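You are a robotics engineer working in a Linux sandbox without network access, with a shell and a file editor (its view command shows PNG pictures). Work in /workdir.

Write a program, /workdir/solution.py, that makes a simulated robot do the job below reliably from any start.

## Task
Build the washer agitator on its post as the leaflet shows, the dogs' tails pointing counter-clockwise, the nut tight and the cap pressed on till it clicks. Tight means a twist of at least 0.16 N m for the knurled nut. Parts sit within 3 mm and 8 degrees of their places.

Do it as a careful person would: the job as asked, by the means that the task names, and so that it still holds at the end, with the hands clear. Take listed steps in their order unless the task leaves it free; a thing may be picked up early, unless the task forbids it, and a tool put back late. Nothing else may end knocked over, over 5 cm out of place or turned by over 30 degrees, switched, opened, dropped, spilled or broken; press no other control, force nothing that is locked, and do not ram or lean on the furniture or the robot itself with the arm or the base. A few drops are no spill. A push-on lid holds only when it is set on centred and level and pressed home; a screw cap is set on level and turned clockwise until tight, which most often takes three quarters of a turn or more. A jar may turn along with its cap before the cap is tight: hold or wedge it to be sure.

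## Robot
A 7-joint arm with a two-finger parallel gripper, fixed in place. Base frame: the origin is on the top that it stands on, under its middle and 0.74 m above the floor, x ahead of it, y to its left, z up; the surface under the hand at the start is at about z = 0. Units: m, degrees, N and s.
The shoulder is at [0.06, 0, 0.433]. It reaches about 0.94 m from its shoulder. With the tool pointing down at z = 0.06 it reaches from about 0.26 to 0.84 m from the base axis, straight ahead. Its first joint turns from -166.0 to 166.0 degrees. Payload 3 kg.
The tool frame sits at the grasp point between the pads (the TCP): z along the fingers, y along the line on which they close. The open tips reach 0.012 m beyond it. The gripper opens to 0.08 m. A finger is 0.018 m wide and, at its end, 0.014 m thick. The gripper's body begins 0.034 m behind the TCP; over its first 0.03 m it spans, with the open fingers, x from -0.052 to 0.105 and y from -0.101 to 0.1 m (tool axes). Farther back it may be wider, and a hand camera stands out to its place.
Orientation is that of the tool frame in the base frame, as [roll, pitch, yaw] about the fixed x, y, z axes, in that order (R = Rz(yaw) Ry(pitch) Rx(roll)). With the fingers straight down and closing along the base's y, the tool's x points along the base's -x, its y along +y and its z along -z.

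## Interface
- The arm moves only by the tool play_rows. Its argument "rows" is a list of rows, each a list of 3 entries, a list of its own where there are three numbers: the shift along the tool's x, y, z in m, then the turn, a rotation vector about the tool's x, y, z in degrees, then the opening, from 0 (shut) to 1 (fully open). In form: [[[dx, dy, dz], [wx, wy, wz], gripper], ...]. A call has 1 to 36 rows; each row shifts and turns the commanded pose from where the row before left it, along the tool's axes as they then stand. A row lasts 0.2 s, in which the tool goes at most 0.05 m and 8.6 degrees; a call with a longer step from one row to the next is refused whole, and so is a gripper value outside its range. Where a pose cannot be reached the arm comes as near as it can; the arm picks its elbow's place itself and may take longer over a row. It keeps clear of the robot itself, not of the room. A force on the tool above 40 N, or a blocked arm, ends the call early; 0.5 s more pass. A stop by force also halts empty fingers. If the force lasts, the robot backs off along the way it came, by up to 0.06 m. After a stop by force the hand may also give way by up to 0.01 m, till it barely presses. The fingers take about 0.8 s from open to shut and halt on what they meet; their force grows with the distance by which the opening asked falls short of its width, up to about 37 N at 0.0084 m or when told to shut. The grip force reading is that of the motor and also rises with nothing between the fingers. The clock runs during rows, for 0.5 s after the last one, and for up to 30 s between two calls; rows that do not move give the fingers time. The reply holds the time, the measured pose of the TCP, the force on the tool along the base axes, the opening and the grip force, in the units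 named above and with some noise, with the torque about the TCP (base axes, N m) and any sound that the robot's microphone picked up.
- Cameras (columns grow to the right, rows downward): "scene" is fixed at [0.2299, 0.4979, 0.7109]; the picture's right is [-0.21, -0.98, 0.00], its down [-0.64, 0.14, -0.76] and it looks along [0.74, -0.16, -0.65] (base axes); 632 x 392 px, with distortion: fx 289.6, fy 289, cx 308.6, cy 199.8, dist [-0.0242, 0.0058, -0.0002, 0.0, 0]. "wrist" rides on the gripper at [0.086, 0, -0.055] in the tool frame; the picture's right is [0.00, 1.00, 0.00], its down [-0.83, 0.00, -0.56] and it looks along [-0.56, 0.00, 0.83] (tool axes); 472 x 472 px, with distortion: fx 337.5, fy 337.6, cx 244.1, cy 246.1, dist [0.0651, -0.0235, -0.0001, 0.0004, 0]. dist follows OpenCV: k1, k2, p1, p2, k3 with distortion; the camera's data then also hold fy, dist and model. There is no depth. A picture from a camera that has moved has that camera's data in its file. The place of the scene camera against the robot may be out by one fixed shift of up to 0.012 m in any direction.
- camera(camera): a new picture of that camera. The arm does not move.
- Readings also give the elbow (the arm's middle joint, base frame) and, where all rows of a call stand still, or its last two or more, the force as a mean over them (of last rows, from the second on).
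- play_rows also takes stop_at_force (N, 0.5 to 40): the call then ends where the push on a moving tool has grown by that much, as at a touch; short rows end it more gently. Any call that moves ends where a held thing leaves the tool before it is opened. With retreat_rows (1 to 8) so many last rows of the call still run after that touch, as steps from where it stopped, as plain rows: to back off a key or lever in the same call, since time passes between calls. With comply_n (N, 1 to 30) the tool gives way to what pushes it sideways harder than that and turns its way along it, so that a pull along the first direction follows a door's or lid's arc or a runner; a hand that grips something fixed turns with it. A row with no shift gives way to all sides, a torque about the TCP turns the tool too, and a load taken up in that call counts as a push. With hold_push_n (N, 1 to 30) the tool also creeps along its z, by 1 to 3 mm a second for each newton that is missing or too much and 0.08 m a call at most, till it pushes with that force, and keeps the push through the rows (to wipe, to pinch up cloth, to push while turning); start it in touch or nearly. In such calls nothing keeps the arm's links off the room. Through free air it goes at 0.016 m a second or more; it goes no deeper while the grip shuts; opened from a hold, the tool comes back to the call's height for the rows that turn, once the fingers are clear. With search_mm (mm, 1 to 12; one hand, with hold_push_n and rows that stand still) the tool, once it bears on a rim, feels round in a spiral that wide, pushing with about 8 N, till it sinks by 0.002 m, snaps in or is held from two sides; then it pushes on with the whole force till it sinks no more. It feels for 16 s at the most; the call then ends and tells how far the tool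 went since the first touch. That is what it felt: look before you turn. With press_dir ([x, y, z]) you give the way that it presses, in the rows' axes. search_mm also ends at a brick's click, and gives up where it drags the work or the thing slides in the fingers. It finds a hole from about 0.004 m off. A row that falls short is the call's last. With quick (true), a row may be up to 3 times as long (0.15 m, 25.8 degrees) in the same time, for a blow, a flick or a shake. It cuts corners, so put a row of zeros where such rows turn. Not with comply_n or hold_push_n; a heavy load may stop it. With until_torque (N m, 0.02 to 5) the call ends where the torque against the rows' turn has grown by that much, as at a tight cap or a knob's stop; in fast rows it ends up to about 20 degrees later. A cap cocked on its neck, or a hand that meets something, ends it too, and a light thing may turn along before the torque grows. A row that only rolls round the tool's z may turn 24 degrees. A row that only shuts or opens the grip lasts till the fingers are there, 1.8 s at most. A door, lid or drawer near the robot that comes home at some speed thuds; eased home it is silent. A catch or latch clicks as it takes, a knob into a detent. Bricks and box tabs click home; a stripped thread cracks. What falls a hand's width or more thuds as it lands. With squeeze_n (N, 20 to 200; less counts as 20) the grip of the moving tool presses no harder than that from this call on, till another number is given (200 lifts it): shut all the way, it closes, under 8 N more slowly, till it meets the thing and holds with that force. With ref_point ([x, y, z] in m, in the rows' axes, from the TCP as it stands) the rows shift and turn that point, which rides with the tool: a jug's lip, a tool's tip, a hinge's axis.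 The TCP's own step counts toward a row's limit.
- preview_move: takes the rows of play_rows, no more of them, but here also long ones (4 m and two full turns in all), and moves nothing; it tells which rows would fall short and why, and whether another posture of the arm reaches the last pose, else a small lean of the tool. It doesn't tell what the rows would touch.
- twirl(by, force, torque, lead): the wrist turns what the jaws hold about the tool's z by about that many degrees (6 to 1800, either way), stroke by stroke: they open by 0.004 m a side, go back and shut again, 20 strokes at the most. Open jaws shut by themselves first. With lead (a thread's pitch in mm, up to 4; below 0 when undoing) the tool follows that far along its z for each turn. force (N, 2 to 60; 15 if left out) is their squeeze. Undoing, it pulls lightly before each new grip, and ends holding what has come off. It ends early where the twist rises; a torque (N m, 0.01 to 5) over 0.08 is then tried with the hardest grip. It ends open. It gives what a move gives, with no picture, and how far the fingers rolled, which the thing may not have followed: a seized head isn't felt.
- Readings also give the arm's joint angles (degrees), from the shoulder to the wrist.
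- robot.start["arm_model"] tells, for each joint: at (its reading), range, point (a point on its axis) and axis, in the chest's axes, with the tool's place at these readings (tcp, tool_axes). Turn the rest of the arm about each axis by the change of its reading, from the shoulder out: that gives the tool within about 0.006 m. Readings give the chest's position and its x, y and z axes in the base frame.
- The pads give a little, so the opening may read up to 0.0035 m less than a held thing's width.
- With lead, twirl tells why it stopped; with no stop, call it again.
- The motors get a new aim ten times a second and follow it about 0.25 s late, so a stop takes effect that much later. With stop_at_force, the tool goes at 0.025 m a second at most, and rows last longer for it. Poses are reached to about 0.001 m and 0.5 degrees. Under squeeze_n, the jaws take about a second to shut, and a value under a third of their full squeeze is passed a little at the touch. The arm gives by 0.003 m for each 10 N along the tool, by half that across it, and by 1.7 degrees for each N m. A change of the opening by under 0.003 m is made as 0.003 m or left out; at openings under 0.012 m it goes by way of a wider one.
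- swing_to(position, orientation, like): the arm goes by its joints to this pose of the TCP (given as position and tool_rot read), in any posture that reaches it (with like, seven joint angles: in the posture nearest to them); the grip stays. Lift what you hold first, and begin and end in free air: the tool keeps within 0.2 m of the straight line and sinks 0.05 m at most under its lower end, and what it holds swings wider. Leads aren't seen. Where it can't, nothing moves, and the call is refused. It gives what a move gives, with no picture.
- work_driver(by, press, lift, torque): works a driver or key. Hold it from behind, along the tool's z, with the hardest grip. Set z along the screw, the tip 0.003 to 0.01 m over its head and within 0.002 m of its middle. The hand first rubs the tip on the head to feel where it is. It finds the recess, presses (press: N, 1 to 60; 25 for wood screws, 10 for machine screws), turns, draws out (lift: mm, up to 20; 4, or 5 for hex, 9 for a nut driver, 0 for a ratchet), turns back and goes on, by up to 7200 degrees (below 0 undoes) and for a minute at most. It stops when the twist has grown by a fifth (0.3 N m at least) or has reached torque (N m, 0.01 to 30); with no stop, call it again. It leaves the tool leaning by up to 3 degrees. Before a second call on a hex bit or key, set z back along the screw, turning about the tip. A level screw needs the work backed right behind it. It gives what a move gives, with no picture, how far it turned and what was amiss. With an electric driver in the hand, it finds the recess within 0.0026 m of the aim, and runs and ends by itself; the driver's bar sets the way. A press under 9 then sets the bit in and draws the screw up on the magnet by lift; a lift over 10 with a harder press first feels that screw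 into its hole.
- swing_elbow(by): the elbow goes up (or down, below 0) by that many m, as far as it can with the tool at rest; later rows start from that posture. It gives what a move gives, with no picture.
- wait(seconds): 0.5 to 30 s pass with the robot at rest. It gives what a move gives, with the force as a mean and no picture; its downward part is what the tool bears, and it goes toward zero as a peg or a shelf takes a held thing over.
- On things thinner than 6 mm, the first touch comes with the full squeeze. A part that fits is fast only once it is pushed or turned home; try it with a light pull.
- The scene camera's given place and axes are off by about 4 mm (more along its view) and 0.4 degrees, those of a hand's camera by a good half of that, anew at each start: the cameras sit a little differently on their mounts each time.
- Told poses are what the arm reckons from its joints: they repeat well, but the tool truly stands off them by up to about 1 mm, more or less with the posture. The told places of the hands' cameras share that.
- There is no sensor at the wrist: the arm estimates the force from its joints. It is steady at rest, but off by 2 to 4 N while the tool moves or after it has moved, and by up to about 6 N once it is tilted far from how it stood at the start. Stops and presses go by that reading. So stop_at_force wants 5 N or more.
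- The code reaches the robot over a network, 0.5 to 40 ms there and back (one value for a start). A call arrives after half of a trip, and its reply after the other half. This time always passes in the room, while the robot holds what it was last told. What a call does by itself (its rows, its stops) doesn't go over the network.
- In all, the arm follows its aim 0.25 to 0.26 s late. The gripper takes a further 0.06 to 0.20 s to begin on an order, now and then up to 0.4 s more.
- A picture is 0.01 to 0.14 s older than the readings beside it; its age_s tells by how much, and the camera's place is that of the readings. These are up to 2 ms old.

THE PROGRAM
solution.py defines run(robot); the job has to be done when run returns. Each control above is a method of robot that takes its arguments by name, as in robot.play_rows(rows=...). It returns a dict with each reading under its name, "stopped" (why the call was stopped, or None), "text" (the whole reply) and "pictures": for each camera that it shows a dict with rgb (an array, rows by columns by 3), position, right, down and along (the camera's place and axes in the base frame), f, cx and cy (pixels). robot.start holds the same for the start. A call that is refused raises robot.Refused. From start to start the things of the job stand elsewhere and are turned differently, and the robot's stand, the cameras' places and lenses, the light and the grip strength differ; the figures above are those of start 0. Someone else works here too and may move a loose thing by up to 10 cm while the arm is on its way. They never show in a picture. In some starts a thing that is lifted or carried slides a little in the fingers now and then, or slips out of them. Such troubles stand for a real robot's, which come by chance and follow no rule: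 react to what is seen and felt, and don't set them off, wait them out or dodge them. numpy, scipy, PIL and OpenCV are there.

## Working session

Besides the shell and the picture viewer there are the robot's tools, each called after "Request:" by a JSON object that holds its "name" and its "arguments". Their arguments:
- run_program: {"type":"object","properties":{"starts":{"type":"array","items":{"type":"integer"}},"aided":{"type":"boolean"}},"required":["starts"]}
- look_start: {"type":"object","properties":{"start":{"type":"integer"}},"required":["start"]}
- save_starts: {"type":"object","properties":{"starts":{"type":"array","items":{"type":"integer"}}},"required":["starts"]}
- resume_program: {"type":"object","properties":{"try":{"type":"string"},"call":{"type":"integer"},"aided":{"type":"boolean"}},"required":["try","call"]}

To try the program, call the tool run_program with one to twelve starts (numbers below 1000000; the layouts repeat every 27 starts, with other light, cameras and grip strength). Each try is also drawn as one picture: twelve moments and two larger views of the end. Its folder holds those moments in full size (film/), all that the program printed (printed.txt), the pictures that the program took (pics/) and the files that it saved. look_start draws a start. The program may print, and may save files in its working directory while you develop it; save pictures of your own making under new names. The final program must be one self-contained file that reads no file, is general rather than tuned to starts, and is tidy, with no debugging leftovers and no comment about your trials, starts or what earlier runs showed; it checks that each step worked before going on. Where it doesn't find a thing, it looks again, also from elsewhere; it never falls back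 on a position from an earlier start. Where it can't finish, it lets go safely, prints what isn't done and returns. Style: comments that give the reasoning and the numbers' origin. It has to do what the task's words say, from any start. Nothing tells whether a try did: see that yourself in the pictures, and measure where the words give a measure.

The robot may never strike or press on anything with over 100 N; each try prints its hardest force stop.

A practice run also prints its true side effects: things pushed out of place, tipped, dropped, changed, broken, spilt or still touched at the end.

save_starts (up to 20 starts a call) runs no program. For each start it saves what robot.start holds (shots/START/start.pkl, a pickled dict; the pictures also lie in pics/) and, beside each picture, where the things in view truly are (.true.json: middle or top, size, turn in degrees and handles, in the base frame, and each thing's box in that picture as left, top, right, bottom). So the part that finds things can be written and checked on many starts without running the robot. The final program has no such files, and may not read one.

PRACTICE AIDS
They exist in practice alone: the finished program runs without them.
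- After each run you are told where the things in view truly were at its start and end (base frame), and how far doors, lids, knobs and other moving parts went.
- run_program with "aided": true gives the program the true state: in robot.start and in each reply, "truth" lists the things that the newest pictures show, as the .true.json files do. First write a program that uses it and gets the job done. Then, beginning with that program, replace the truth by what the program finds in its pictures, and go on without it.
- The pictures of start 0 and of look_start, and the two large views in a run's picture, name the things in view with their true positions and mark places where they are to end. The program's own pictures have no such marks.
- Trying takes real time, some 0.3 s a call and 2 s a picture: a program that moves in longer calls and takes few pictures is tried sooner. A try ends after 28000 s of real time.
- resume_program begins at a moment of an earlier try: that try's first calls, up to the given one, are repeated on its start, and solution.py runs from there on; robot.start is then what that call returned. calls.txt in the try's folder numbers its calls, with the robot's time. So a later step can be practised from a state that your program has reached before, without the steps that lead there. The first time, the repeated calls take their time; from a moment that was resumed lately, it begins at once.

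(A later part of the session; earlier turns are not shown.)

Request:
{"name": "run_program", "arguments": {"starts": [1], "aided": true}}

```text
start 1: the program ran to its end; ended at 62 s after 31 calls; force stops 0; side effects: none; picture: runs/010_start1/film.png
truly, at the start (base frame, m): bearing ring middle [0.779, 0.159, 0.005], turned 9.0 degrees; ratchet cam middle [0.505, 0.199, 0.017], turned -9.0 degrees; ratchet dog middle [0.887, 0.116, 0.006], turned 137.0 degrees; ratchet dog middle [0.728, 0.096, 0.006], turned -177.0 degrees; ratchet dog middle [0.831, 0.047, 0.006], turned 39.0 degrees; ratchet dog middle [0.725, -0.052, 0.006], turned -120.0 degrees; dog keeper middle [0.597, -0.145, 0.008], turned 66.0 degrees; spiral auger middle [0.378, 0.007, 0.041], turned -111.0 degrees; knurled nut middle [0.696, 0.0, 0.01], turned 126.0 degrees; agitator cap middle [0.38, 0.219, 0.016], turned -161.0 degrees; leaflet middle [0.565, -0.328, 0.133], turned -178.0 degrees
truly, at the end (base frame, m): bearing ring middle [0.779, 0.159, 0.005], turned 9.0 degrees; ratchet cam middle [0.505, 0.199, 0.017], turned -9.0 degrees; ratchet dog middle [0.887, 0.116, 0.006], turned 137.0 degrees; ratchet dog middle [0.728, 0.096, 0.006], turned -177.0 degrees; ratchet dog middle [0.831, 0.047, 0.006], turned 39.0 degrees; dog keeper middle [0.597, -0.145, 0.008], turned 66.0 degrees; spiral auger middle [0.378, 0.007, 0.041], turned -111.0 degrees; knurled nut middle [0.696, 0.0, 0.01], turned 126.0 degrees; agitator cap middle [0.38, 0.219, 0.016], turned -161.0 degrees; leaflet middle [0.565, -0.328, 0.133], turned -178.0 degrees
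Pose(p=array([ 0.0859, -0.0008, -0.0546]), R=array([[-0.0006, -0.8258, -0.564 ],
       [ 1.    , -0.0002, -0.0008],
       [ 0.0006, -0.564 ,  0.8258]]))
[ -4.  31.   7. 113.  -2.  71.   4.] [  3.  31.   0. 113.   2.  71.   2.] [-0.5  0.  -0.2] 2.5
[ -4.  15.   8. 109.   0.  91.   4.] [  3.  15.   0. 109.   2.  91.   2.] [-0.3  0.6  0.3] 4.7
[ 1. 42.  8. 91. -0. 82.  9.] [ 8. 42.  0. 90.  4. 83.  6.] [-0.2  0.6  0. ] 7.0
[-6. 41.  4. 92. -4. 82. -0.] [-3. 41. -0. 92. -1. 82. -2.] [-0.3 -0.3 -0.3] 9.0
[-10.  20.   6. 134.  53.  42.  40.] [ -5.  20.   1. 134.  55.  44.  38.] [ 0.1 -0.2 -0.4] 14.0
there is no clear way for the arm
[-10.  20.   6. 134.  53.  42.  40.] [  10.   25.   -4.  155.    3.  -33. -177.] [ 0.1 -0.2 -0.4] 14.0
[  -6.   -5.   -2.  152.  -71.   -5. -116.] [ -16.   -5.    7.  152.  -70.   -6. -116.] [-0.1 -0.1  1.8] 26.6
[ -13.   10.   20.  146. -147.   13.  -29.] [  13.   10.   -4.  145. -153.   11.  -19.] [-0.1 -0.3  1.6] 29.2
[ -5.  22.  17. 132. -56.  52. -33.] [ 13.  21.  -1. 132. -50.  47. -37.] [-0.1  0.5  2.1] 33.4
[-35.  20.  30. 140. -24.  24. -75.] [ -2.  17.   0. 141.   0.  22. -92.] [0.7 0.  1.8] 35.9
[-14.  12.  16. 150. -10.  18.  11.] [  4.  12.   0. 150.   0.  18.   4.] [-0.  -0.3  1.6] 40.0
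[ -5.  26.   5. 148. -20.   6.  19.] [  4.  26.   0. 148.   0.   6.   4.] [-0.3 -0.5  1.8] 41.8
[-12. -27.  19. 166.  14.  40.  -5.] [  5. -26.   0. 167.  -0.  39.   5.] [-0.1 -0.2  1.4] 44.1
[  6.  31.   5. 135. -10.  14. 110.] [ 13.  31.   0. 135.   0.  14. 103.] [-0.4  0.4  1.3] 48.3
[ -37.   47.   37.  118.  -53.   34. -142.] [   3.   37.    0.  122.    0.   21. -177.] [0.4 0.6 1.3] 62.1
```

```bash
cd /workdir; ls; ls src dev runs; wc -l src/*.py; cat src/a_head.py src/b_arm.py
```

```text
__pycache__
dev
pics
runs
shots
solution.py
src
start0
tmp
dev:
build.sh
cv0.py
e1.py
e2.py
e3.py
e4.py
e5.py
e6.py
e7.py
lib0.py
mod.py
t1.py
t2.py
t3.py
tr.py

runs:
003_start1
004_start0
005_start1
006_start13
007_start1
008_start13
009_start0
009_start1
009_start10
009_start11
009_start2
009_start3
009_start4
009_start5
009_start6
009_start7
009_start8
009_start9
010_start1

src:
a_head.py
b_arm.py
c_picture.py
d_fit.py
  108 src/a_head.py
  246 src/b_arm.py
  146 src/c_picture.py
  134 src/d_fit.py
  634 total
"""Builds the washer agitator on its post, in the order of the leaflet:
bearing ring, ratchet cam, four dogs, dog keeper, spiral auger, knurled nut, cap.

The hand camera finds the base and the parts. Each part is looked at again just before it is
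gripped, is measured in the hand together with the place it goes to, is lowered under a force
guard and is looked at once more after the hand has let go.

Lengths are in metres and angles in radians, unless a name or a comment says otherwise.
"""
from dataclasses import dataclass
from functools import cached_property

import cv2
import numpy as np
from scipy.spatial.transform import Rotation

UP = np.array([0.0, 0.0, 1.0])
DEG = np.pi / 180


class Trouble(Exception):
    """Something did not go as planned; the message says what."""


# ---------------------------------------------------------------------------------------------
# Geometry
# ---------------------------------------------------------------------------------------------

def level(angle):
    """The level unit vector(s) at this angle from the base's x axis."""
    return np.stack([np.cos(angle), np.sin(angle), np.zeros_like(angle, dtype=float)], axis=-1)


def bearing(vector):
    return np.arctan2(vector[1], vector[0])


def wrap(angle, period=2 * np.pi):
    return (angle + period / 2) % period - period / 2


def turn(rotation_vector):
    return Rotation.from_rotvec(rotation_vector).as_matrix()


def turn_vector(matrix):
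    return Rotation.from_matrix(matrix).as_rotvec()


def level_distance(a, b):
    return np.hypot(a[0] - b[0], a[1] - b[1])


def ramp(value, low, high):
    """0 at low, 1 at high, straight in between."""
    return np.clip((value - low) / (high - low), 0, 1)


@dataclass
class Pose:
    """A place p and axes R (as columns). a * b chains poses; a(points) maps points."""
    p: np.ndarray
    R: np.ndarray

    @staticmethod
    def upright(place, yaw=0.0):
        return Pose(np.array(place, float), turn(UP * yaw))

    def __mul__(self, other):
        return Pose(self.p + self.R @ other.p, self.R @ other.R)

    def __call__(self, points):
        return np.asarray(points, float) @ self.R.T + self.p

    def inverse(self):
        return Pose(-self.R.T @ self.p, self.R.T)

    def shifted(self, by):
        return Pose(self.p + by, self.R)

    def raised(self, by):
        return self.shifted(UP * by)

    def at_height(self, z):
        return self.raised(z - self.p[2])

    @property
    def yaw(self):
        return bearing(self.R[:, 0])

    @property
    def lean(self):
        """The angle between the pose's z axis and the vertical."""
        return np.arccos(np.clip(self.R[2, 2], -1, 1))


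def hand_axes(heading, tilt):
    """Tool axes with the fingers closing level. The camera's side of the hand faces `heading`;
    `tilt` leans the hand away from that side, which lifts the camera over the work."""
    ahead = level(heading)
    x = np.cos(tilt) * ahead + np.sin(tilt) * UP
    z = np.sin(tilt) * ahead - np.cos(tilt) * UP
    return np.column_stack([x, np.cross(z, x), z])


def heading_and_tilt(axes):
    return bearing(np.cross(UP, axes[:, 1])), np.arcsin(np.clip(axes[2, 0], -1, 1))


# ---------------------------------------------------------------------------------------------
# The arm: its joints, the room that it needs, and its moves
# ---------------------------------------------------------------------------------------------

FULL_OPENING = 0.08


class Kinematics:
    """The arm's model from robot.start, for many postures at once."""

    def __init__(self, start):
        model, chest = start["arm_model"], np.array(start["chest position"], float)
        self.at = np.radians(model["at"])
        self.low, self.high = np.radians(model["range"]).T
        self.points = np.array(model["point"]) + chest
        self.axes = np.array(model["axis"]) / np.linalg.norm(model["axis"], axis=1)[:, None]
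        self.tool = Pose(np.array(model["tcp"]) + chest, turn(turn_vector(np.transpose(model["tool_axes"]))))
        self.shoulder = self.points[0]

    def forward(self, joints):
        """The TCP's places and axes, and each joint's point and axis."""
        R, p = np.tile(np.eye(3), (len(joints), 1, 1)), np.zeros((len(joints), 3))
        points, axes = [], []
        for point, axis, angle in zip(self.points, self.axes, (joints - self.at).T):
            points.append(p + R @ point)
            axes.append(R @ axis)
            R = R @ turn(angle[:, None] * axis)
            p = points[-1] - R @ point
        return p + R @ self.tool.p, R @ self.tool.R, np.stack(points, 1), np.stack(axes, 1)

    def azimuth(self, place):
        return bearing(place - self.shoulder)

    def radius(self, place):
        return level_distance(place, self.shoulder)

    def roll_for(self, pose):
        """About the last joint's angle for this pose; it is 0 with the camera toward the robot."""
        middle = (self.low[6] + self.high[6]) / 2
        return middle + wrap(self.azimuth(pose.p) + np.pi - heading_and_tilt(pose.R)[0] - middle)

    def solve(self, poses, seeds=None):
        """Elbow-up postures for these poses, and how far each stays from the joints' limits (-1 if none)."""
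        places, axes = np.array([pose.p for pose in poses]), np.array([pose.R for pose in poses])
        if seeds is None:
            seeds = [[self.azimuth(pose.p), 20 * DEG, 0, 115 * DEG, 0, 45 * DEG, self.roll_for(pose)] for pose in poses]
        joints = np.array(seeds, float)
        freedom = np.array([1, 1, 0.15, 1, 1, 1, 1])  # the third joint swings the elbow down: spare it
        for _ in range(40):
            p, R, points, directions = self.forward(joints)
            error = np.hstack([places - p, 0.3 * turn_vector(axes @ R.transpose(0, 2, 1))])
            slopes = np.concatenate([np.cross(directions, p[:, None] - points), 0.3 * directions], 2) * freedom[:, None]
            step = freedom * (slopes @ np.linalg.solve(slopes.transpose(0, 2, 1) @ slopes + 2e-5 * np.eye(6),
                                                       error[..., None]))[..., 0]
            step *= np.minimum(1, 0.3 / np.maximum(np.abs(step).max(axis=1, keepdims=True), 1e-9))
            joints = np.clip(joints + step, self.low, self.high)
        slack = np.minimum(joints - self.low, self.high - joints).min(axis=1)
        return joints, np.where(np.linalg.norm(error, axis=1) < 3e-4, slack, -1.0)


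def hand_boxes(opening):
    """The hand as boxes (pose in the tool frame, half sizes), from its given spans and from side views."""
    def box(middle, half, pitch=0.0):
        return Pose(np.array(middle), turn([0, pitch * DEG, 0])), np.array(half)

    boxes = [box((0, 0, -0.067), (0.021, 0.102, 0.033)),  # body
             box((0, 0, -0.120), (0.042, 0.042, 0.035)),  # flange
             box((-0.041, 0, -0.062), (0.012, 0.018, 0.020)),  # block on the side without the camera
             box((0.089, 0, -0.064), (0.016, 0.016, 0.012), -34),  # camera
             box((0.050, 0, -0.085), (0.030, 0.006, 0.006), -22)]  # its bracket
    for side in (-1, 1):
        boxes += [box((0, side * (opening / 2 + 0.007), 0.001), (0.009, 0.007, 0.011)),
                  box((0, side * (opening / 2 + 0.017), -0.022), (0.011, 0.011, 0.012))]
    return boxes


BOX_CORNERS = np.array([(x, y, z) for x in (-1, 1) for y in (-1, 1) for z in (-1, 1)])


def cylinder_points(radius, low, high, spacing=0.008):
    """Points on the wall and the top of an upright cylinder."""
    rings = [(radius, z) for z in np.linspace(low, high, 2 + int((high - low) / spacing))]
    rings += [(r, high) for r in np.arange(0, radius, spacing * 1.5)]
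    return np.vstack([level(np.linspace(0, 2 * np.pi, 4 + int(2 * np.pi * r / spacing), endpoint=False)) * r + UP * z
                      for r, z in rings])


def sheet_points(corner, side_a, side_b, spacing):
    a, b = (np.linspace(0, 1, 2 + int(np.linalg.norm(side) / spacing))[:, None] * side for side in (side_a, side_b))
    return (np.asarray(corner) + a[:, None] + b[None]).reshape(-1, 3)


class Room:
    """What the arm must keep clear of: named clouds of points, the table, and the wall behind it."""

    def __init__(self, kinematics):
        self.kinematics = kinematics
        self.wall = None  # a point on it and its normal, toward the robot
        # The robot's own stand, as the hand camera shows it: a plate over the table, and the first links.
        plate = [sheet_points((-0.20, -0.145, z), (0.355, 0, 0), (0, 0.36, 0), 0.018) for z in (0.07, 0.10)]
        self.clouds = {"stand": np.vstack(plate + [cylinder_points(0.08, 0.10, 0.40, 0.03) + kinematics.shoulder * [1, 1, 0]])}

    def clearance(self, poses, joints, opening, skip=(), load=None):
        """For each pose, the least distance of the hand, the forearm and the load from anything.
        The load is (pose in the tool frame, radius, height) and counts against the clouds only."""
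        points = np.vstack([cloud for name, cloud in self.clouds.items() if name not in skip])
        boxes = hand_boxes(opening)
        # The fingers may come near the table; the rest of the hand may not.
        corners = np.vstack([frame(BOX_CORNERS * half) for frame, half in boxes[:5]])
        links = self.kinematics.forward(np.asarray(joints))[2]
        result = []
        for pose, link in zip(poses, links):
            near = pose.inverse()(points[np.linalg.norm(points - pose([0, 0, -0.05]), axis=1) < 0.2])
            gaps = [0.1, pose(corners)[:, 2].min()]
            for frame, half in boxes:
                gaps.append(np.linalg.norm(np.maximum(np.abs(frame.inverse()(near)) - half, 0), axis=1).min(initial=1))
            if load is not None:
                frame, radius, height = load
                x, y, z = frame.inverse()(near).T
                gaps.append(np.hypot(np.maximum(np.hypot(x, y) - radius, 0),
                                     np.maximum(np.abs(z - height / 2) - height / 2, 0)).min(initial=1))
            # The wrist and the forearm as capsules, with the links' radii.
            back, wrist, elbow = pose([0, 0, -0.24]), link[5], link[3]
            for a, b, radius in ((pose([0, 0, -0.16]), back, 0.052), (link[6], wrist, 0.06), (wrist, elbow, 0.065)):
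                share = np.clip((points - a) @ (b - a) / np.sum((b - a) ** 2), 0, 1)
                gaps.append(np.linalg.norm(points - a - share[:, None] * (b - a), axis=1).min() - radius)
            if self.wall is not None:
                point, normal = self.wall
                gaps.append(((pose(corners) - point) @ normal).min())
                gaps.append(((np.array([back, wrist, elbow]) - point) @ normal).min() - 0.07)
            result.append(min(gaps))
        return np.array(result)


def between(a, b, step, angle):
    """Poses from just after a up to b, at most `step` and `angle` apart."""
    swing = turn_vector(b.R @ a.R.T)
    count = int(np.ceil(max(np.linalg.norm(b.p - a.p) / step, np.linalg.norm(swing) / angle, 1e-6)))
    return [Pose(a.p + (b.p - a.p) * k / count, turn(swing * k / count) @ a.R) for k in range(1, count + 1)]


class Arm:
    """The robot with its last readings. Rows count from the commanded pose, so that is kept as `aim`."""

    def __init__(self, robot):
        self.robot = robot
        self.kinematics = Kinematics(robot.start)
        self.room = Room(self.kinematics)
        self.read(robot.start)
        self.aim = self.pose
        self.asked_opening = FULL_OPENING
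        self.load = None
        self.told_mount = self.kinematics.tool.inverse() * Picture(robot.start["pictures"]["wrist"]).camera
        self.mount = self.told_mount

    def read(self, reply):
        self.reply = reply
        self.pose = Pose(np.array(reply["position"], float),
                         Rotation.from_euler("xyz", reply["tool_rot"], degrees=True).as_matrix())
        self.joints = np.radians(reply["joint angles"])
        self.opening = reply["opening"]
        self.force = np.array(reply["wrist_force"], float)
        return reply

    def look(self):
        return Picture(self.robot.camera(camera="wrist")["pictures"]["wrist"], self.mount, self.told_mount, self.opening)

    def play(self, poses, **options):
        """One row for each pose. Gives the reason for a stop, or None."""
        for first in range(0, len(poses), 36):
            rows = []
            for pose in poses[first:first + 36]:
                step = self.aim.inverse() * pose
                rows.append([step.p.tolist(), np.degrees(turn_vector(step.R)).tolist(), self.asked_opening / FULL_OPENING])
                self.aim = pose
            stopped = self.read(self.robot.play_rows(rows=rows, **options))["stopped"]
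            if stopped or "hold_push_n" in options:
                self.aim = self.pose
            if stopped:
                return stopped
        return None

    def move(self, *goals, step=0.03, **options):
        """Straight moves through free air, ending at rest."""
        poses = [self.aim]
        for goal in goals:
            poses += between(poses[-1], goal, step, 7 * DEG)
        stopped = self.play(poses[1:] + poses[-1:] * 2, **options)
        off = self.aim.inverse() * self.pose
        if stopped or np.linalg.norm(off.p) > 0.004 or np.linalg.norm(turn_vector(off.R)) > 2 * DEG:
            self.aim = self.pose
            raise Trouble(f"a move was cut short ({stopped or 'out of reach'})")

    def set_opening(self, opening):
        self.asked_opening = opening
        self.play([self.aim])

    def route(self, goal, goal_joints, opening, skip):
        """The lowest way to the goal that is in reach and keeps clear of everything, or None."""
        kin, start = self.kinematics, self.aim
        (first_heading, first_tilt), (last_heading, last_tilt) = heading_and_tilt(start.R), heading_and_tilt(goal.R)
        # The heading goes round the way that the last joint can go.
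        expected = kin.azimuth(goal.p) - kin.azimuth(start.p) - (goal_joints[6] - self.joints[6])
        swing = expected + wrap(last_heading - first_heading - expected)

        def roomy(pose):
            """The same pose at a distance from the robot where the wrist can turn all round."""
            radius = kin.radius(pose.p)
            return pose.shifted(level(kin.azimuth(pose.p)) * (np.clip(radius, 0.42, 0.62) - radius))

        lowest = min(start.p[2], goal.p[2])
        for height in [lowest] + [z for z in (0.10, 0.14, 0.18, 0.22, 0.27, 0.33, 0.40) if z > lowest]:
            for detour in (False, True):
                a, b = (pose.at_height(max(height, pose.p[2])) for pose in (start, goal))
                before, after = ([a, roomy(a)], [roomy(b), b]) if detour else ([a], [b])
                count = int(np.ceil(max(abs(swing) + abs(last_tilt - first_tilt), 1e-6) / (15 * DEG)))
                across = [Pose(before[-1].p + share * (after[0].p - before[-1].p),
                               hand_axes(first_heading + share * swing, first_tilt + share * (last_tilt - first_tilt)))
                          for share in np.arange(1, count) / count]
                corners = before + across + after + [goal]
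                poses, seeds = [start], [self.joints]
                shares = [0] * len(before) + list(np.arange(1, count) / count) + [1] * (len(after) + 1)
                for corner, share in zip(corners, shares):
                    leg = between(poses[-1], corner, 0.02, 8 * DEG)
                    poses += leg
                    seeds += [self.joints + share * (goal_joints - self.joints)] * len(leg)
                joints, slack = kin.solve(poses, seeds)
                if slack[1:].min() < 0.5 * DEG or np.abs(np.diff(joints[1:], axis=0)).max(initial=0) > 35 * DEG:
                    continue
                gaps = self.room.clearance(poses, joints, opening, skip, self.load)
                # Either end may lie nearer to something than the way between should.
                travelled = np.cumsum([0] + [np.linalg.norm(q.p - p.p) for p, q in zip(poses, poses[1:])])
                wanted = np.minimum(gaps[0] - 0.004 + 0.1 * travelled, gaps[-1] - 0.004 + 0.1 * (travelled[-1] - travelled))
                if np.all(gaps >= np.minimum(wanted, 0.02)):
                    return corners
        return None

    def travel(self, goal, skip=()):
        joints, slack = self.kinematics.solve([goal])
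        opening = max(self.opening, self.asked_opening)
        corners = self.route(goal, joints[0], opening, skip) if slack[0] > 0 else None
        if corners is None:
            raise Trouble("there is no clear way for the arm")
        self.move(*corners, step=0.045 if self.load is None else 0.03)
```

```bash
cd /workdir; cat src/c_picture.py src/d_fit.py; cat dev/mod.py dev/build.sh dev/e7.py
```

```text
# ---------------------------------------------------------------------------------------------
# Pictures, and the coarse search for things on the table
# ---------------------------------------------------------------------------------------------

class Picture:
    """One picture with its lens and its camera's pose (x right, y down, z along the view)."""

    def __init__(self, data, mount=None, told_mount=None, opening=None):
        self.rgb = np.asarray(data["rgb"], np.float32)
        self.focal = np.array([data["f"], data.get("fy", data["f"])], float)
        self.middle = np.array([data["cx"], data["cy"]], float)
        self.dist = np.array(data.get("dist", np.zeros(5)), float)
        axes = turn(turn_vector(np.column_stack([data["right"], data["down"], data["along"]])))
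        self.camera = Pose(np.array(data["position"], float), axes)
        self.usable = np.ones(self.rgb.shape[:2], np.float32)
        self.tool = None
        if mount is not None:
            # The camera's told pose has more digits than the tool's, so the tool's comes from it.
            self.tool = self.camera * told_mount.inverse()
            self.camera = self.tool * mount
            self.hide_fingers(opening)

    def project(self, points, camera=None):
        """Pixels of points in the base frame. What is behind or far beside the view lands outside."""
        camera = camera or self.camera
        seen = (points - camera.p) @ camera.R
        depth = np.maximum(seen[..., 2], 1e-6)
        x, y = np.clip(seen[..., 0] / depth, -1.5, 1.5), np.clip(seen[..., 1] / depth, -1.5, 1.5)
        k1, k2, p1, p2, k3 = self.dist
        r2 = x * x + y * y
        scale = 1 + r2 * (k1 + r2 * (k2 + r2 * k3))
        u = x * scale + 2 * p1 * x * y + p2 * (r2 + 2 * x * x)
        v = y * scale + p1 * (r2 + 2 * y * y) + 2 * p2 * x * y
        return np.stack([u, v], axis=-1) * self.focal + self.middle

    def sample(self, image, points):
        """The values of a picture-sized image at a 2-D array of points; 0 outside the picture."""
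        pixels = self.project(points).astype(np.float32)
        return cv2.remap(image, pixels[..., 0], pixels[..., 1], cv2.INTER_LINEAR)

    def hide(self, corners, margin=2):
        """Marks the outline of a convex body as unusable."""
        hull = cv2.convexHull(np.round(self.project(corners)).astype(np.int32))
        cv2.fillConvexPoly(self.usable, hull, 0)
        cv2.polylines(self.usable, [hull], True, 0, 2 * margin + 1)

    def hide_fingers(self, opening):
        for side in (-1, 1):
            for block in FINGER_BLOCKS:
                corners = [(x, side * (opening / 2 + y), z)
                           for half, inner, outer, z in block for x in (-half, half) for y in (inner, outer)]
                self.hide(self.tool(corners))

    @cached_property
    def gradients(self):
        """The change per pixel, rightward and downward, of the colours on a nearly logarithmic scale."""
        image = 2 * np.log(cv2.GaussianBlur(self.rgb, (0, 0), 0.7) + 60)
        return [cv2.Scharr(image, -1, *axis, scale=1 / 32) for axis in ((1, 0), (0, 1))]

    @cached_property
    def classes(self):
        """Soft masks by colour. They use log ratios against the table's own colour, so that neither
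        shade nor the camera's warm or cool cast changes them much."""
        red, green, blue = cv2.split(np.log(cv2.GaussianBlur(self.rgb, (0, 0), 0.7) + 8))
        greenness, warmth, light = green - (red + blue) / 2, red - blue, (red + green + blue) / 3
        # The table's greenness is about 0.13; grey, white and blue parts stay under 0.05.
        likely = (greenness > 0.07) & (greenness < 0.25) & (warmth > -0.05) & (warmth < 0.5) & (light > 3.5)
        if likely.sum() < 500:
            likely[:] = True
        warmer, lighter = warmth - np.median(warmth[likely]), light - np.median(light[likely])
        is_green = ramp(greenness, 0.035, 0.075)
        is_blue = ramp(-warmer, 0.15, 0.3) * ramp(blue - green, -0.08, 0.0)
        is_yellow = ramp(warmer, 0.15, 0.35) * ramp(greenness, 0.08, 0.14) * ramp(lighter, -0.6, -0.3)
        is_table = is_green * (1 - is_blue) * (1 - is_yellow) * (1 - ramp(lighter, 0.45, 0.65) * ramp(red - green, -0.03, 0))
        other = (1 - is_table) * (1 - is_blue)
        black = ramp(-lighter, 0.9, 1.4)
        classes = {
            "table": is_table * (1 - black), "blue": is_blue, "yellow": is_yellow,
            "white": other * ramp(lighter, 0.0, 0.25),
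            "dark": np.maximum(other * ramp(-lighter, -0.25, 0.0), black * (1 - is_blue)),
        }
        classes["not blue"] = 1 - is_blue
        classes["not white"] = 1 - classes["white"]
        classes["not table"] = 1 - classes["table"]
        return classes


# A finger as two blocks, each given by two sections (half width in x, inner and outer y from the
# pad's face, z), in the tool frame: the padded tip, and the shank that slants out to the body.
FINGER_BLOCKS = (((0.0095, 0.0, 0.015, 0.0125), (0.0095, 0.0, 0.015, -0.010)),
                 ((0.0095, 0.006, 0.017, -0.006), (0.011, 0.010, 0.028, -0.034)))

# How each round thing looks from above: rings (class, inner radius, outer radius, height, weight)
# about its axis. Its score is the product of the rings' shares, each to the power of its weight.
LOOKS = {
    "base": (("white", 0.0, 0.045, 0.050, 1), ("not table", 0.065, 0.082, 0.004, 2), ("table", 0.125, 0.150, 0.0, 1)),
    "auger": (("white", 0.008, 0.042, 0.065, 2), ("not table", 0.0, 0.045, 0.060, 2), ("table", 0.072, 0.085, 0.035, 1)),
    "cam": (("blue", 0.012, 0.027, 0.004, 1), ("blue", 0.031, 0.037, 0.004, 2), ("not blue", 0.044, 0.052, 0.004, 2),
            ("table", 0.046, 0.056, 0.0, 0.5)),
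    "cap": (("blue", 0.0, 0.025, 0.025, 2), ("not blue", 0.035, 0.042, 0.016, 2), ("table", 0.042, 0.052, 0.010, 0.5)),
    "keeper": (("white", 0.020, 0.035, 0.003, 2), ("not white", 0.0, 0.008, 0.015, 1), ("table", 0.043, 0.053, 0.0, 1)),
    "ring": (("dark", 0.014, 0.024, 0.010, 3), ("table", 0.033, 0.042, 0.005, 1)),
    "nut": (("dark", 0.006, 0.012, 0.016, 2), ("table", 0.022, 0.030, 0.010, 2)),
    "dog": (("yellow", 0.0, 0.006, 0.010, 1), ("table", 0.020, 0.028, 0.005, 1.5)),
}


def score_map(pictures, looks, middle, half, cell):
    """The mean score, over the pictures that show it, of each place in a square on the table."""
    steps = np.arange(-round(half / cell), round(half / cell) + 1) * cell
    places = np.dstack(np.meshgrid(middle[0] + steps, middle[1] + steps) + (np.zeros((len(steps),) * 2),))
    total, weight = np.zeros(places.shape[:2]), np.zeros(places.shape[:2])
    for picture in pictures:
        score, shown = 1.0, 1.0
        for name, inner, outer, height, power in looks:
            size = np.arange(-np.ceil(outer / cell), np.ceil(outer / cell) + 1) * cell
            radius = np.hypot(*np.meshgrid(size, size))
            kernel = ((radius >= inner) & (radius <= outer)).astype(np.float32)
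            points = places + UP * height
            usable, matching = (cv2.filter2D(picture.sample(image, points), -1, kernel / kernel.sum(),
                                             borderType=cv2.BORDER_CONSTANT)
                                for image in (picture.usable, picture.usable * picture.classes[name]))
            score = score * np.clip(matching / np.maximum(usable, 1e-3), 0, 1) ** power
            shown = shown * ramp(usable, 0.5, 0.9)
        # Near and steep views count most.
        offset = picture.camera.p - places
        quality = shown * (offset[..., 2] / np.sum(offset ** 2, axis=-1)) ** 2
        total += quality * score
        weight += quality
    return places, total / (weight + 0.05)


def best_places(places, score, count, apart):
    """Up to `count` (score, place) peaks that lie at least `apart` from each other."""
    score, peaks = score.copy(), []
    for _ in range(count):
        best = np.unravel_index(np.argmax(score), score.shape)
        distance = np.linalg.norm(places - places[best], axis=-1)
        top = (distance < apart / 2) * np.maximum(score - 0.8 * score[best], 0)
        if top.sum() <= 0:
            break
        peaks.append((float(score[best]), np.tensordot(top, places, 2) / top.sum()))
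        score[distance < apart] = 0
    return peaks


# ---------------------------------------------------------------------------------------------
# Exact poses: a model's edges are laid on the edges in the picture
# ---------------------------------------------------------------------------------------------

@dataclass
class Edges:
    """Points on a body's edges with the way that each edge runs. A point with a `facing` is the
    foot of a wall and shows only from that side."""
    points: np.ndarray
    along: np.ndarray
    facing: np.ndarray

    def __add__(self, other):
        return Edges(*(np.vstack(pair) for pair in zip(vars(self).values(), vars(other).values())))

    def __getitem__(self, which):
        return Edges(self.points[which], self.along[which], self.facing[which])

    def placed(self, pose):
        return Edges(pose(self.points), self.along @ pose.R.T, self.facing @ pose.R.T)

    def fourfold(self):
        return sum((self.placed(Pose.upright([0, 0, 0], k * 90 * DEG)) for k in (1, 2, 3)), self)


def circle(radius, z, count, foot=False, span=(0, 360)):
    angles = (span[0] + (np.arange(count) + 0.5) / count * (span[1] - span[0])) * DEG
    return Edges(level(angles) * radius + UP * z, level(angles + 90 * DEG), level(angles) * foot)


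def lines(corners, z, count, foot=False):
    """The straight edges through these corners (counter-clockwise), `count` points on each."""
    corners = np.array([[x, y, z] for x, y in corners])
    share = np.linspace(0.15, 0.85, count)[:, None]
    points = np.vstack([a + share * (b - a) for a, b in zip(corners, corners[1:])])
    along = np.repeat(np.diff(corners, axis=0), count, axis=0)
    along /= np.linalg.norm(along, axis=1)[:, None]
    return Edges(points, along, np.cross(along, UP) * foot)


def in_sight(picture, pose, edges, blockers):
    """Which edge points the camera can see. Blockers are upright cylinders (pose, radius, from z, to z)."""
    points = pose(edges.points)
    to_camera = picture.camera.p - points
    to_camera /= np.linalg.norm(to_camera, axis=1)[:, None]
    shown = ~edges.facing.any(axis=1) | (np.sum(edges.facing @ pose.R.T * to_camera, axis=1) > 0.1)
    shown &= picture.sample(picture.usable, points[None])[0] > 0.99
    for frame, radius, low, high in blockers:
        start, way = frame.inverse()(points), to_camera @ frame.R
        enter, leave = (np.maximum((z - start[:, 2]) / np.maximum(way[:, 2], 1e-3), 0.0) for z in (low, high))
        nearest = -np.sum(start[:, :2] * way[:, :2], axis=1) / np.maximum(np.sum(way[:, :2] ** 2, axis=1), 1e-9)
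        miss = np.linalg.norm(start[:, :2] + np.clip(nearest, enter, leave)[:, None] * way[:, :2], axis=1)
        shown &= (miss > radius) | (leave < 0.001)
    return shown


def pixels_and_normals(picture, pose, edges, camera=None):
    pixels = picture.project(pose(edges.points), camera)
    way = picture.project(pose(edges.points + 1e-4 * edges.along), camera) - pixels
    way /= np.maximum(np.linalg.norm(way, axis=1), 1e-9)[:, None]
    return pixels, np.column_stack([way[:, 1], -way[:, 0]])


def contrast_across(picture, pixels, normals):
    """How fast the colour changes along the normals, for a 2-D array of pixels."""
    pixels = pixels.astype(np.float32)
    right, down = (cv2.remap(image, pixels[..., 0], pixels[..., 1], cv2.INTER_CUBIC) for image in picture.gradients)
    return np.linalg.norm(right * normals[..., :1] + down * normals[..., 1:], axis=-1)


def nearest_edges(picture, pixels, normals, reach):
    """For each pixel, the offset along its normal to the best edge within `reach` pixels, and a weight."""
    offsets = np.arange(-reach - 0.5, reach + 0.6, 0.5)
    contrast = contrast_across(picture, pixels[:, None] + offsets[None, :, None] * normals[:, None], normals[:, None])
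    before, here, after = contrast[:, :-2], contrast[:, 1:-1], contrast[:, 2:]
    merit = ((here >= before) & (here > after)) * np.sqrt(here) * np.exp(-0.5 * (offsets[1:-1] / (0.7 * reach)) ** 2)
    rows, best = np.arange(len(pixels)), np.argmax(merit, axis=1)
    before, here, after = before[rows, best], here[rows, best], after[rows, best]
    fine = 0.25 * (before - after) / np.minimum(before - 2 * here + after, -1e-6)
    return offsets[1:-1][best] + np.clip(fine, -0.5, 0.5), (merit[rows, best] > 0) * ramp(here, *EDGE_CONTRAST)


# Colour change per pixel at which an edge begins to count and counts fully; grain stays below it.
EDGE_CONTRAST = (0.06, 0.22)


def fit_edges(pictures, edges, blockers, poses_for, sigmas, reaches=(5, 3, 2, 2)):
    """Finds the numbers x for which poses_for(x), a (camera, body) pose for each picture, lays the
    edges best. x is expected within `sigmas` of zero. Gives x and the share of edges that match."""
    sigmas = np.asarray(sigmas, float)
    x = np.zeros(len(sigmas))
    for reach in reaches:
        found = []
        for picture, (camera, pose) in zip(pictures, poses_for(x)):
            shown = edges[in_sight(picture, pose, edges, blockers(pose))]
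            if len(shown.points) < 8:
                return x, 0.0
            pixels, normals = pixels_and_normals(picture, pose, shown, camera)
            offsets, weights = nearest_edges(picture, pixels, normals, reach)
            found.append((shown.points, pixels + offsets[:, None] * normals, normals, weights))
        weights = np.concatenate([item[3] for item in found])

        def misses(values):
            return np.concatenate([np.sum((picture.project(pose(points), camera) - targets) * normals, axis=1)
                                   for picture, (camera, pose), (points, targets, normals, _)
                                   in zip(pictures, poses_for(values), found)])

        for _ in range(4):
            miss = misses(x)
            slopes = np.column_stack([(misses(x + step) - miss) / 1e-2 for step in np.diag(sigmas) * 1e-2])
            trust = weights / (1 + (miss / (0.25 * reach)) ** 2) ** 2
            x = x - sigmas * np.linalg.solve(slopes.T @ (slopes * trust[:, None]) + np.eye(len(x)),
                                             slopes.T @ (trust * miss) + x / sigmas)
    return x, float(np.mean((np.abs(misses(x)) < 1.0) * ramp(weights, 0, 0.3)))


def best_guess(picture, edges, blockers, guesses):
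    """Of many nearby poses, the one whose edges lie on the most contrast."""
    scores = np.zeros(len(guesses))
    places, axes = np.array([g.p for g in guesses]), np.array([g.R for g in guesses])
    middle = guesses[len(guesses) // 2]
    shown = edges[in_sight(picture, middle, edges, blockers(middle))]
    if len(shown.points) < 8:
        return middle
    for first in range(0, len(guesses), 2000):
        part = slice(first, first + 2000)
        pixels, ahead = (picture.project(np.einsum("gij,nj->gni", axes[part], points) + places[part, None])
                         for points in (shown.points, shown.points + 1e-4 * shown.along))
        normals = (ahead - pixels)[..., ::-1] * [1, -1]
        normals /= np.maximum(np.linalg.norm(normals, axis=-1, keepdims=True), 1e-9)
        scores[part] = np.sum(np.tanh(contrast_across(picture, pixels, normals) / 0.4), axis=1)
    return guesses[int(np.argmax(scores))]

import glob,os
src=''.join(open(f).read() for f in sorted(glob.glob('/workdir/src/[a-y]_*.py')))
exec(compile(src,'all','exec'),globals())
import pickle,json
from cv0 import mont, loadpic, grid
from tr import truth
np.set_printoptions(precision=4,suppress=True,linewidth=170)
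def told(p,R,pic):
    return Pose(np.array(p),R).inverse()*Picture(pic).camera
def loadp(f,opening=0.08):
    d=pickle.load(open(f,'rb')); m=told(d['p'],d['R'],d['pic']); return Picture(d['pic'],m,m,opening)
def startpics(i):
    s=pickle.load(open(f'/workdir/shots/{i}/start.pkl','rb'))
    m=told(s['position'],Rotation.from_euler('xyz',s['tool_rot'],degrees=True).as_matrix(),s['pictures']['wrist'])
    return Picture(s['pictures']['scene']),Picture(s['pictures']['wrist'],m,m,0.08)
def overlay(picture,pose,edges,blockers,half=None,zoom=2,reach=2):
    sh=edges[in_sight(picture,pose,edges,blockers)]
    px,n=pixels_and_normals(picture,pose,sh); off,w=nearest_edges(picture,px,n,reach)
    im=cv2.resize(picture.rgb.astype(np.uint8),None,fx=zoom,fy=zoom,interpolation=cv2.INTER_CUBIC)
    for p,o,ww in zip(px,off,w):
        c=(0,255,0) if (abs(o)<1 and ww>0.1) else (255,0,0)
        cv2.circle(im,tuple(np.round(((p+0.5)*zoom-0.5)*4).astype(int).tolist()),4,c,-1,cv2.LINE_AA,2)
    if half:
        u,v=((px.max(0)+px.min(0))/2*zoom).astype(int) if len(px) else (236*zoom,236*zoom); h=int(half*zoom)
        im=cv2.copyMakeBorder(im,h,h,h,h,0)[v:v+2*h,u:u+2*h]
    return im
#!/bin/bash
# usage: build.sh [extra files] -> solution.py
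cd /workdir; cat src/[a-y]_*.py "$@" > solution.py; python3 -m py_compile solution.py && wc -l solution.py
import pickle
np.set_printoptions(precision=4,suppress=True,linewidth=170)
def run(robot):
    a=Arm(robot); print(a.told_mount)
    B=np.array([0.540,0.030,0])
    a.room.clouds['post']=cylinder_points(0.01,0,0.14)+B
    k=0
    for hd,tilt,off,z in [(180,35,(0,0),0.18),(180,35,(0,0),0.35),(180,35,(0.08,0.06),0.2),(180,35,(0.08,-0.06),0.2),(90,35,(0,0),0.18),(0,35,(0,0),0.18),(0,35,(0,0),0.33),(0,35,(-0.06,0.06),0.2),(270,35,(0,0),0.18),(270,0,(0,-0.05),0.18),(180,0,(-0.05,0),0.18),(180,0,(-0.06,0),0.1),(180,0,(-0.15,0.0),0.3),(90,0,(0,0.08),0.1),(0,0,(0.08,0),0.1)]:
        g=Pose(B+[off[0],off[1],z],hand_axes(hd*DEG,tilt*DEG))
        try: a.travel(g)
        except Trouble as e: print(e)
        print(np.degrees(a.joints).round(),np.degrees(a.kinematics.solve([g])[0][0]).round(),((a.pose.p-g.p)*1000).round(1),a.reply['t'])
        d=robot.camera(camera="wrist")["pictures"]["wrist"]; p=Picture(d,a.mount,a.told_mount,0.08); pickle.dump(dict(pic=d,p=p.tool.p,R=p.tool.R),open(f'b{k}.pkl','wb')); k+=1
```

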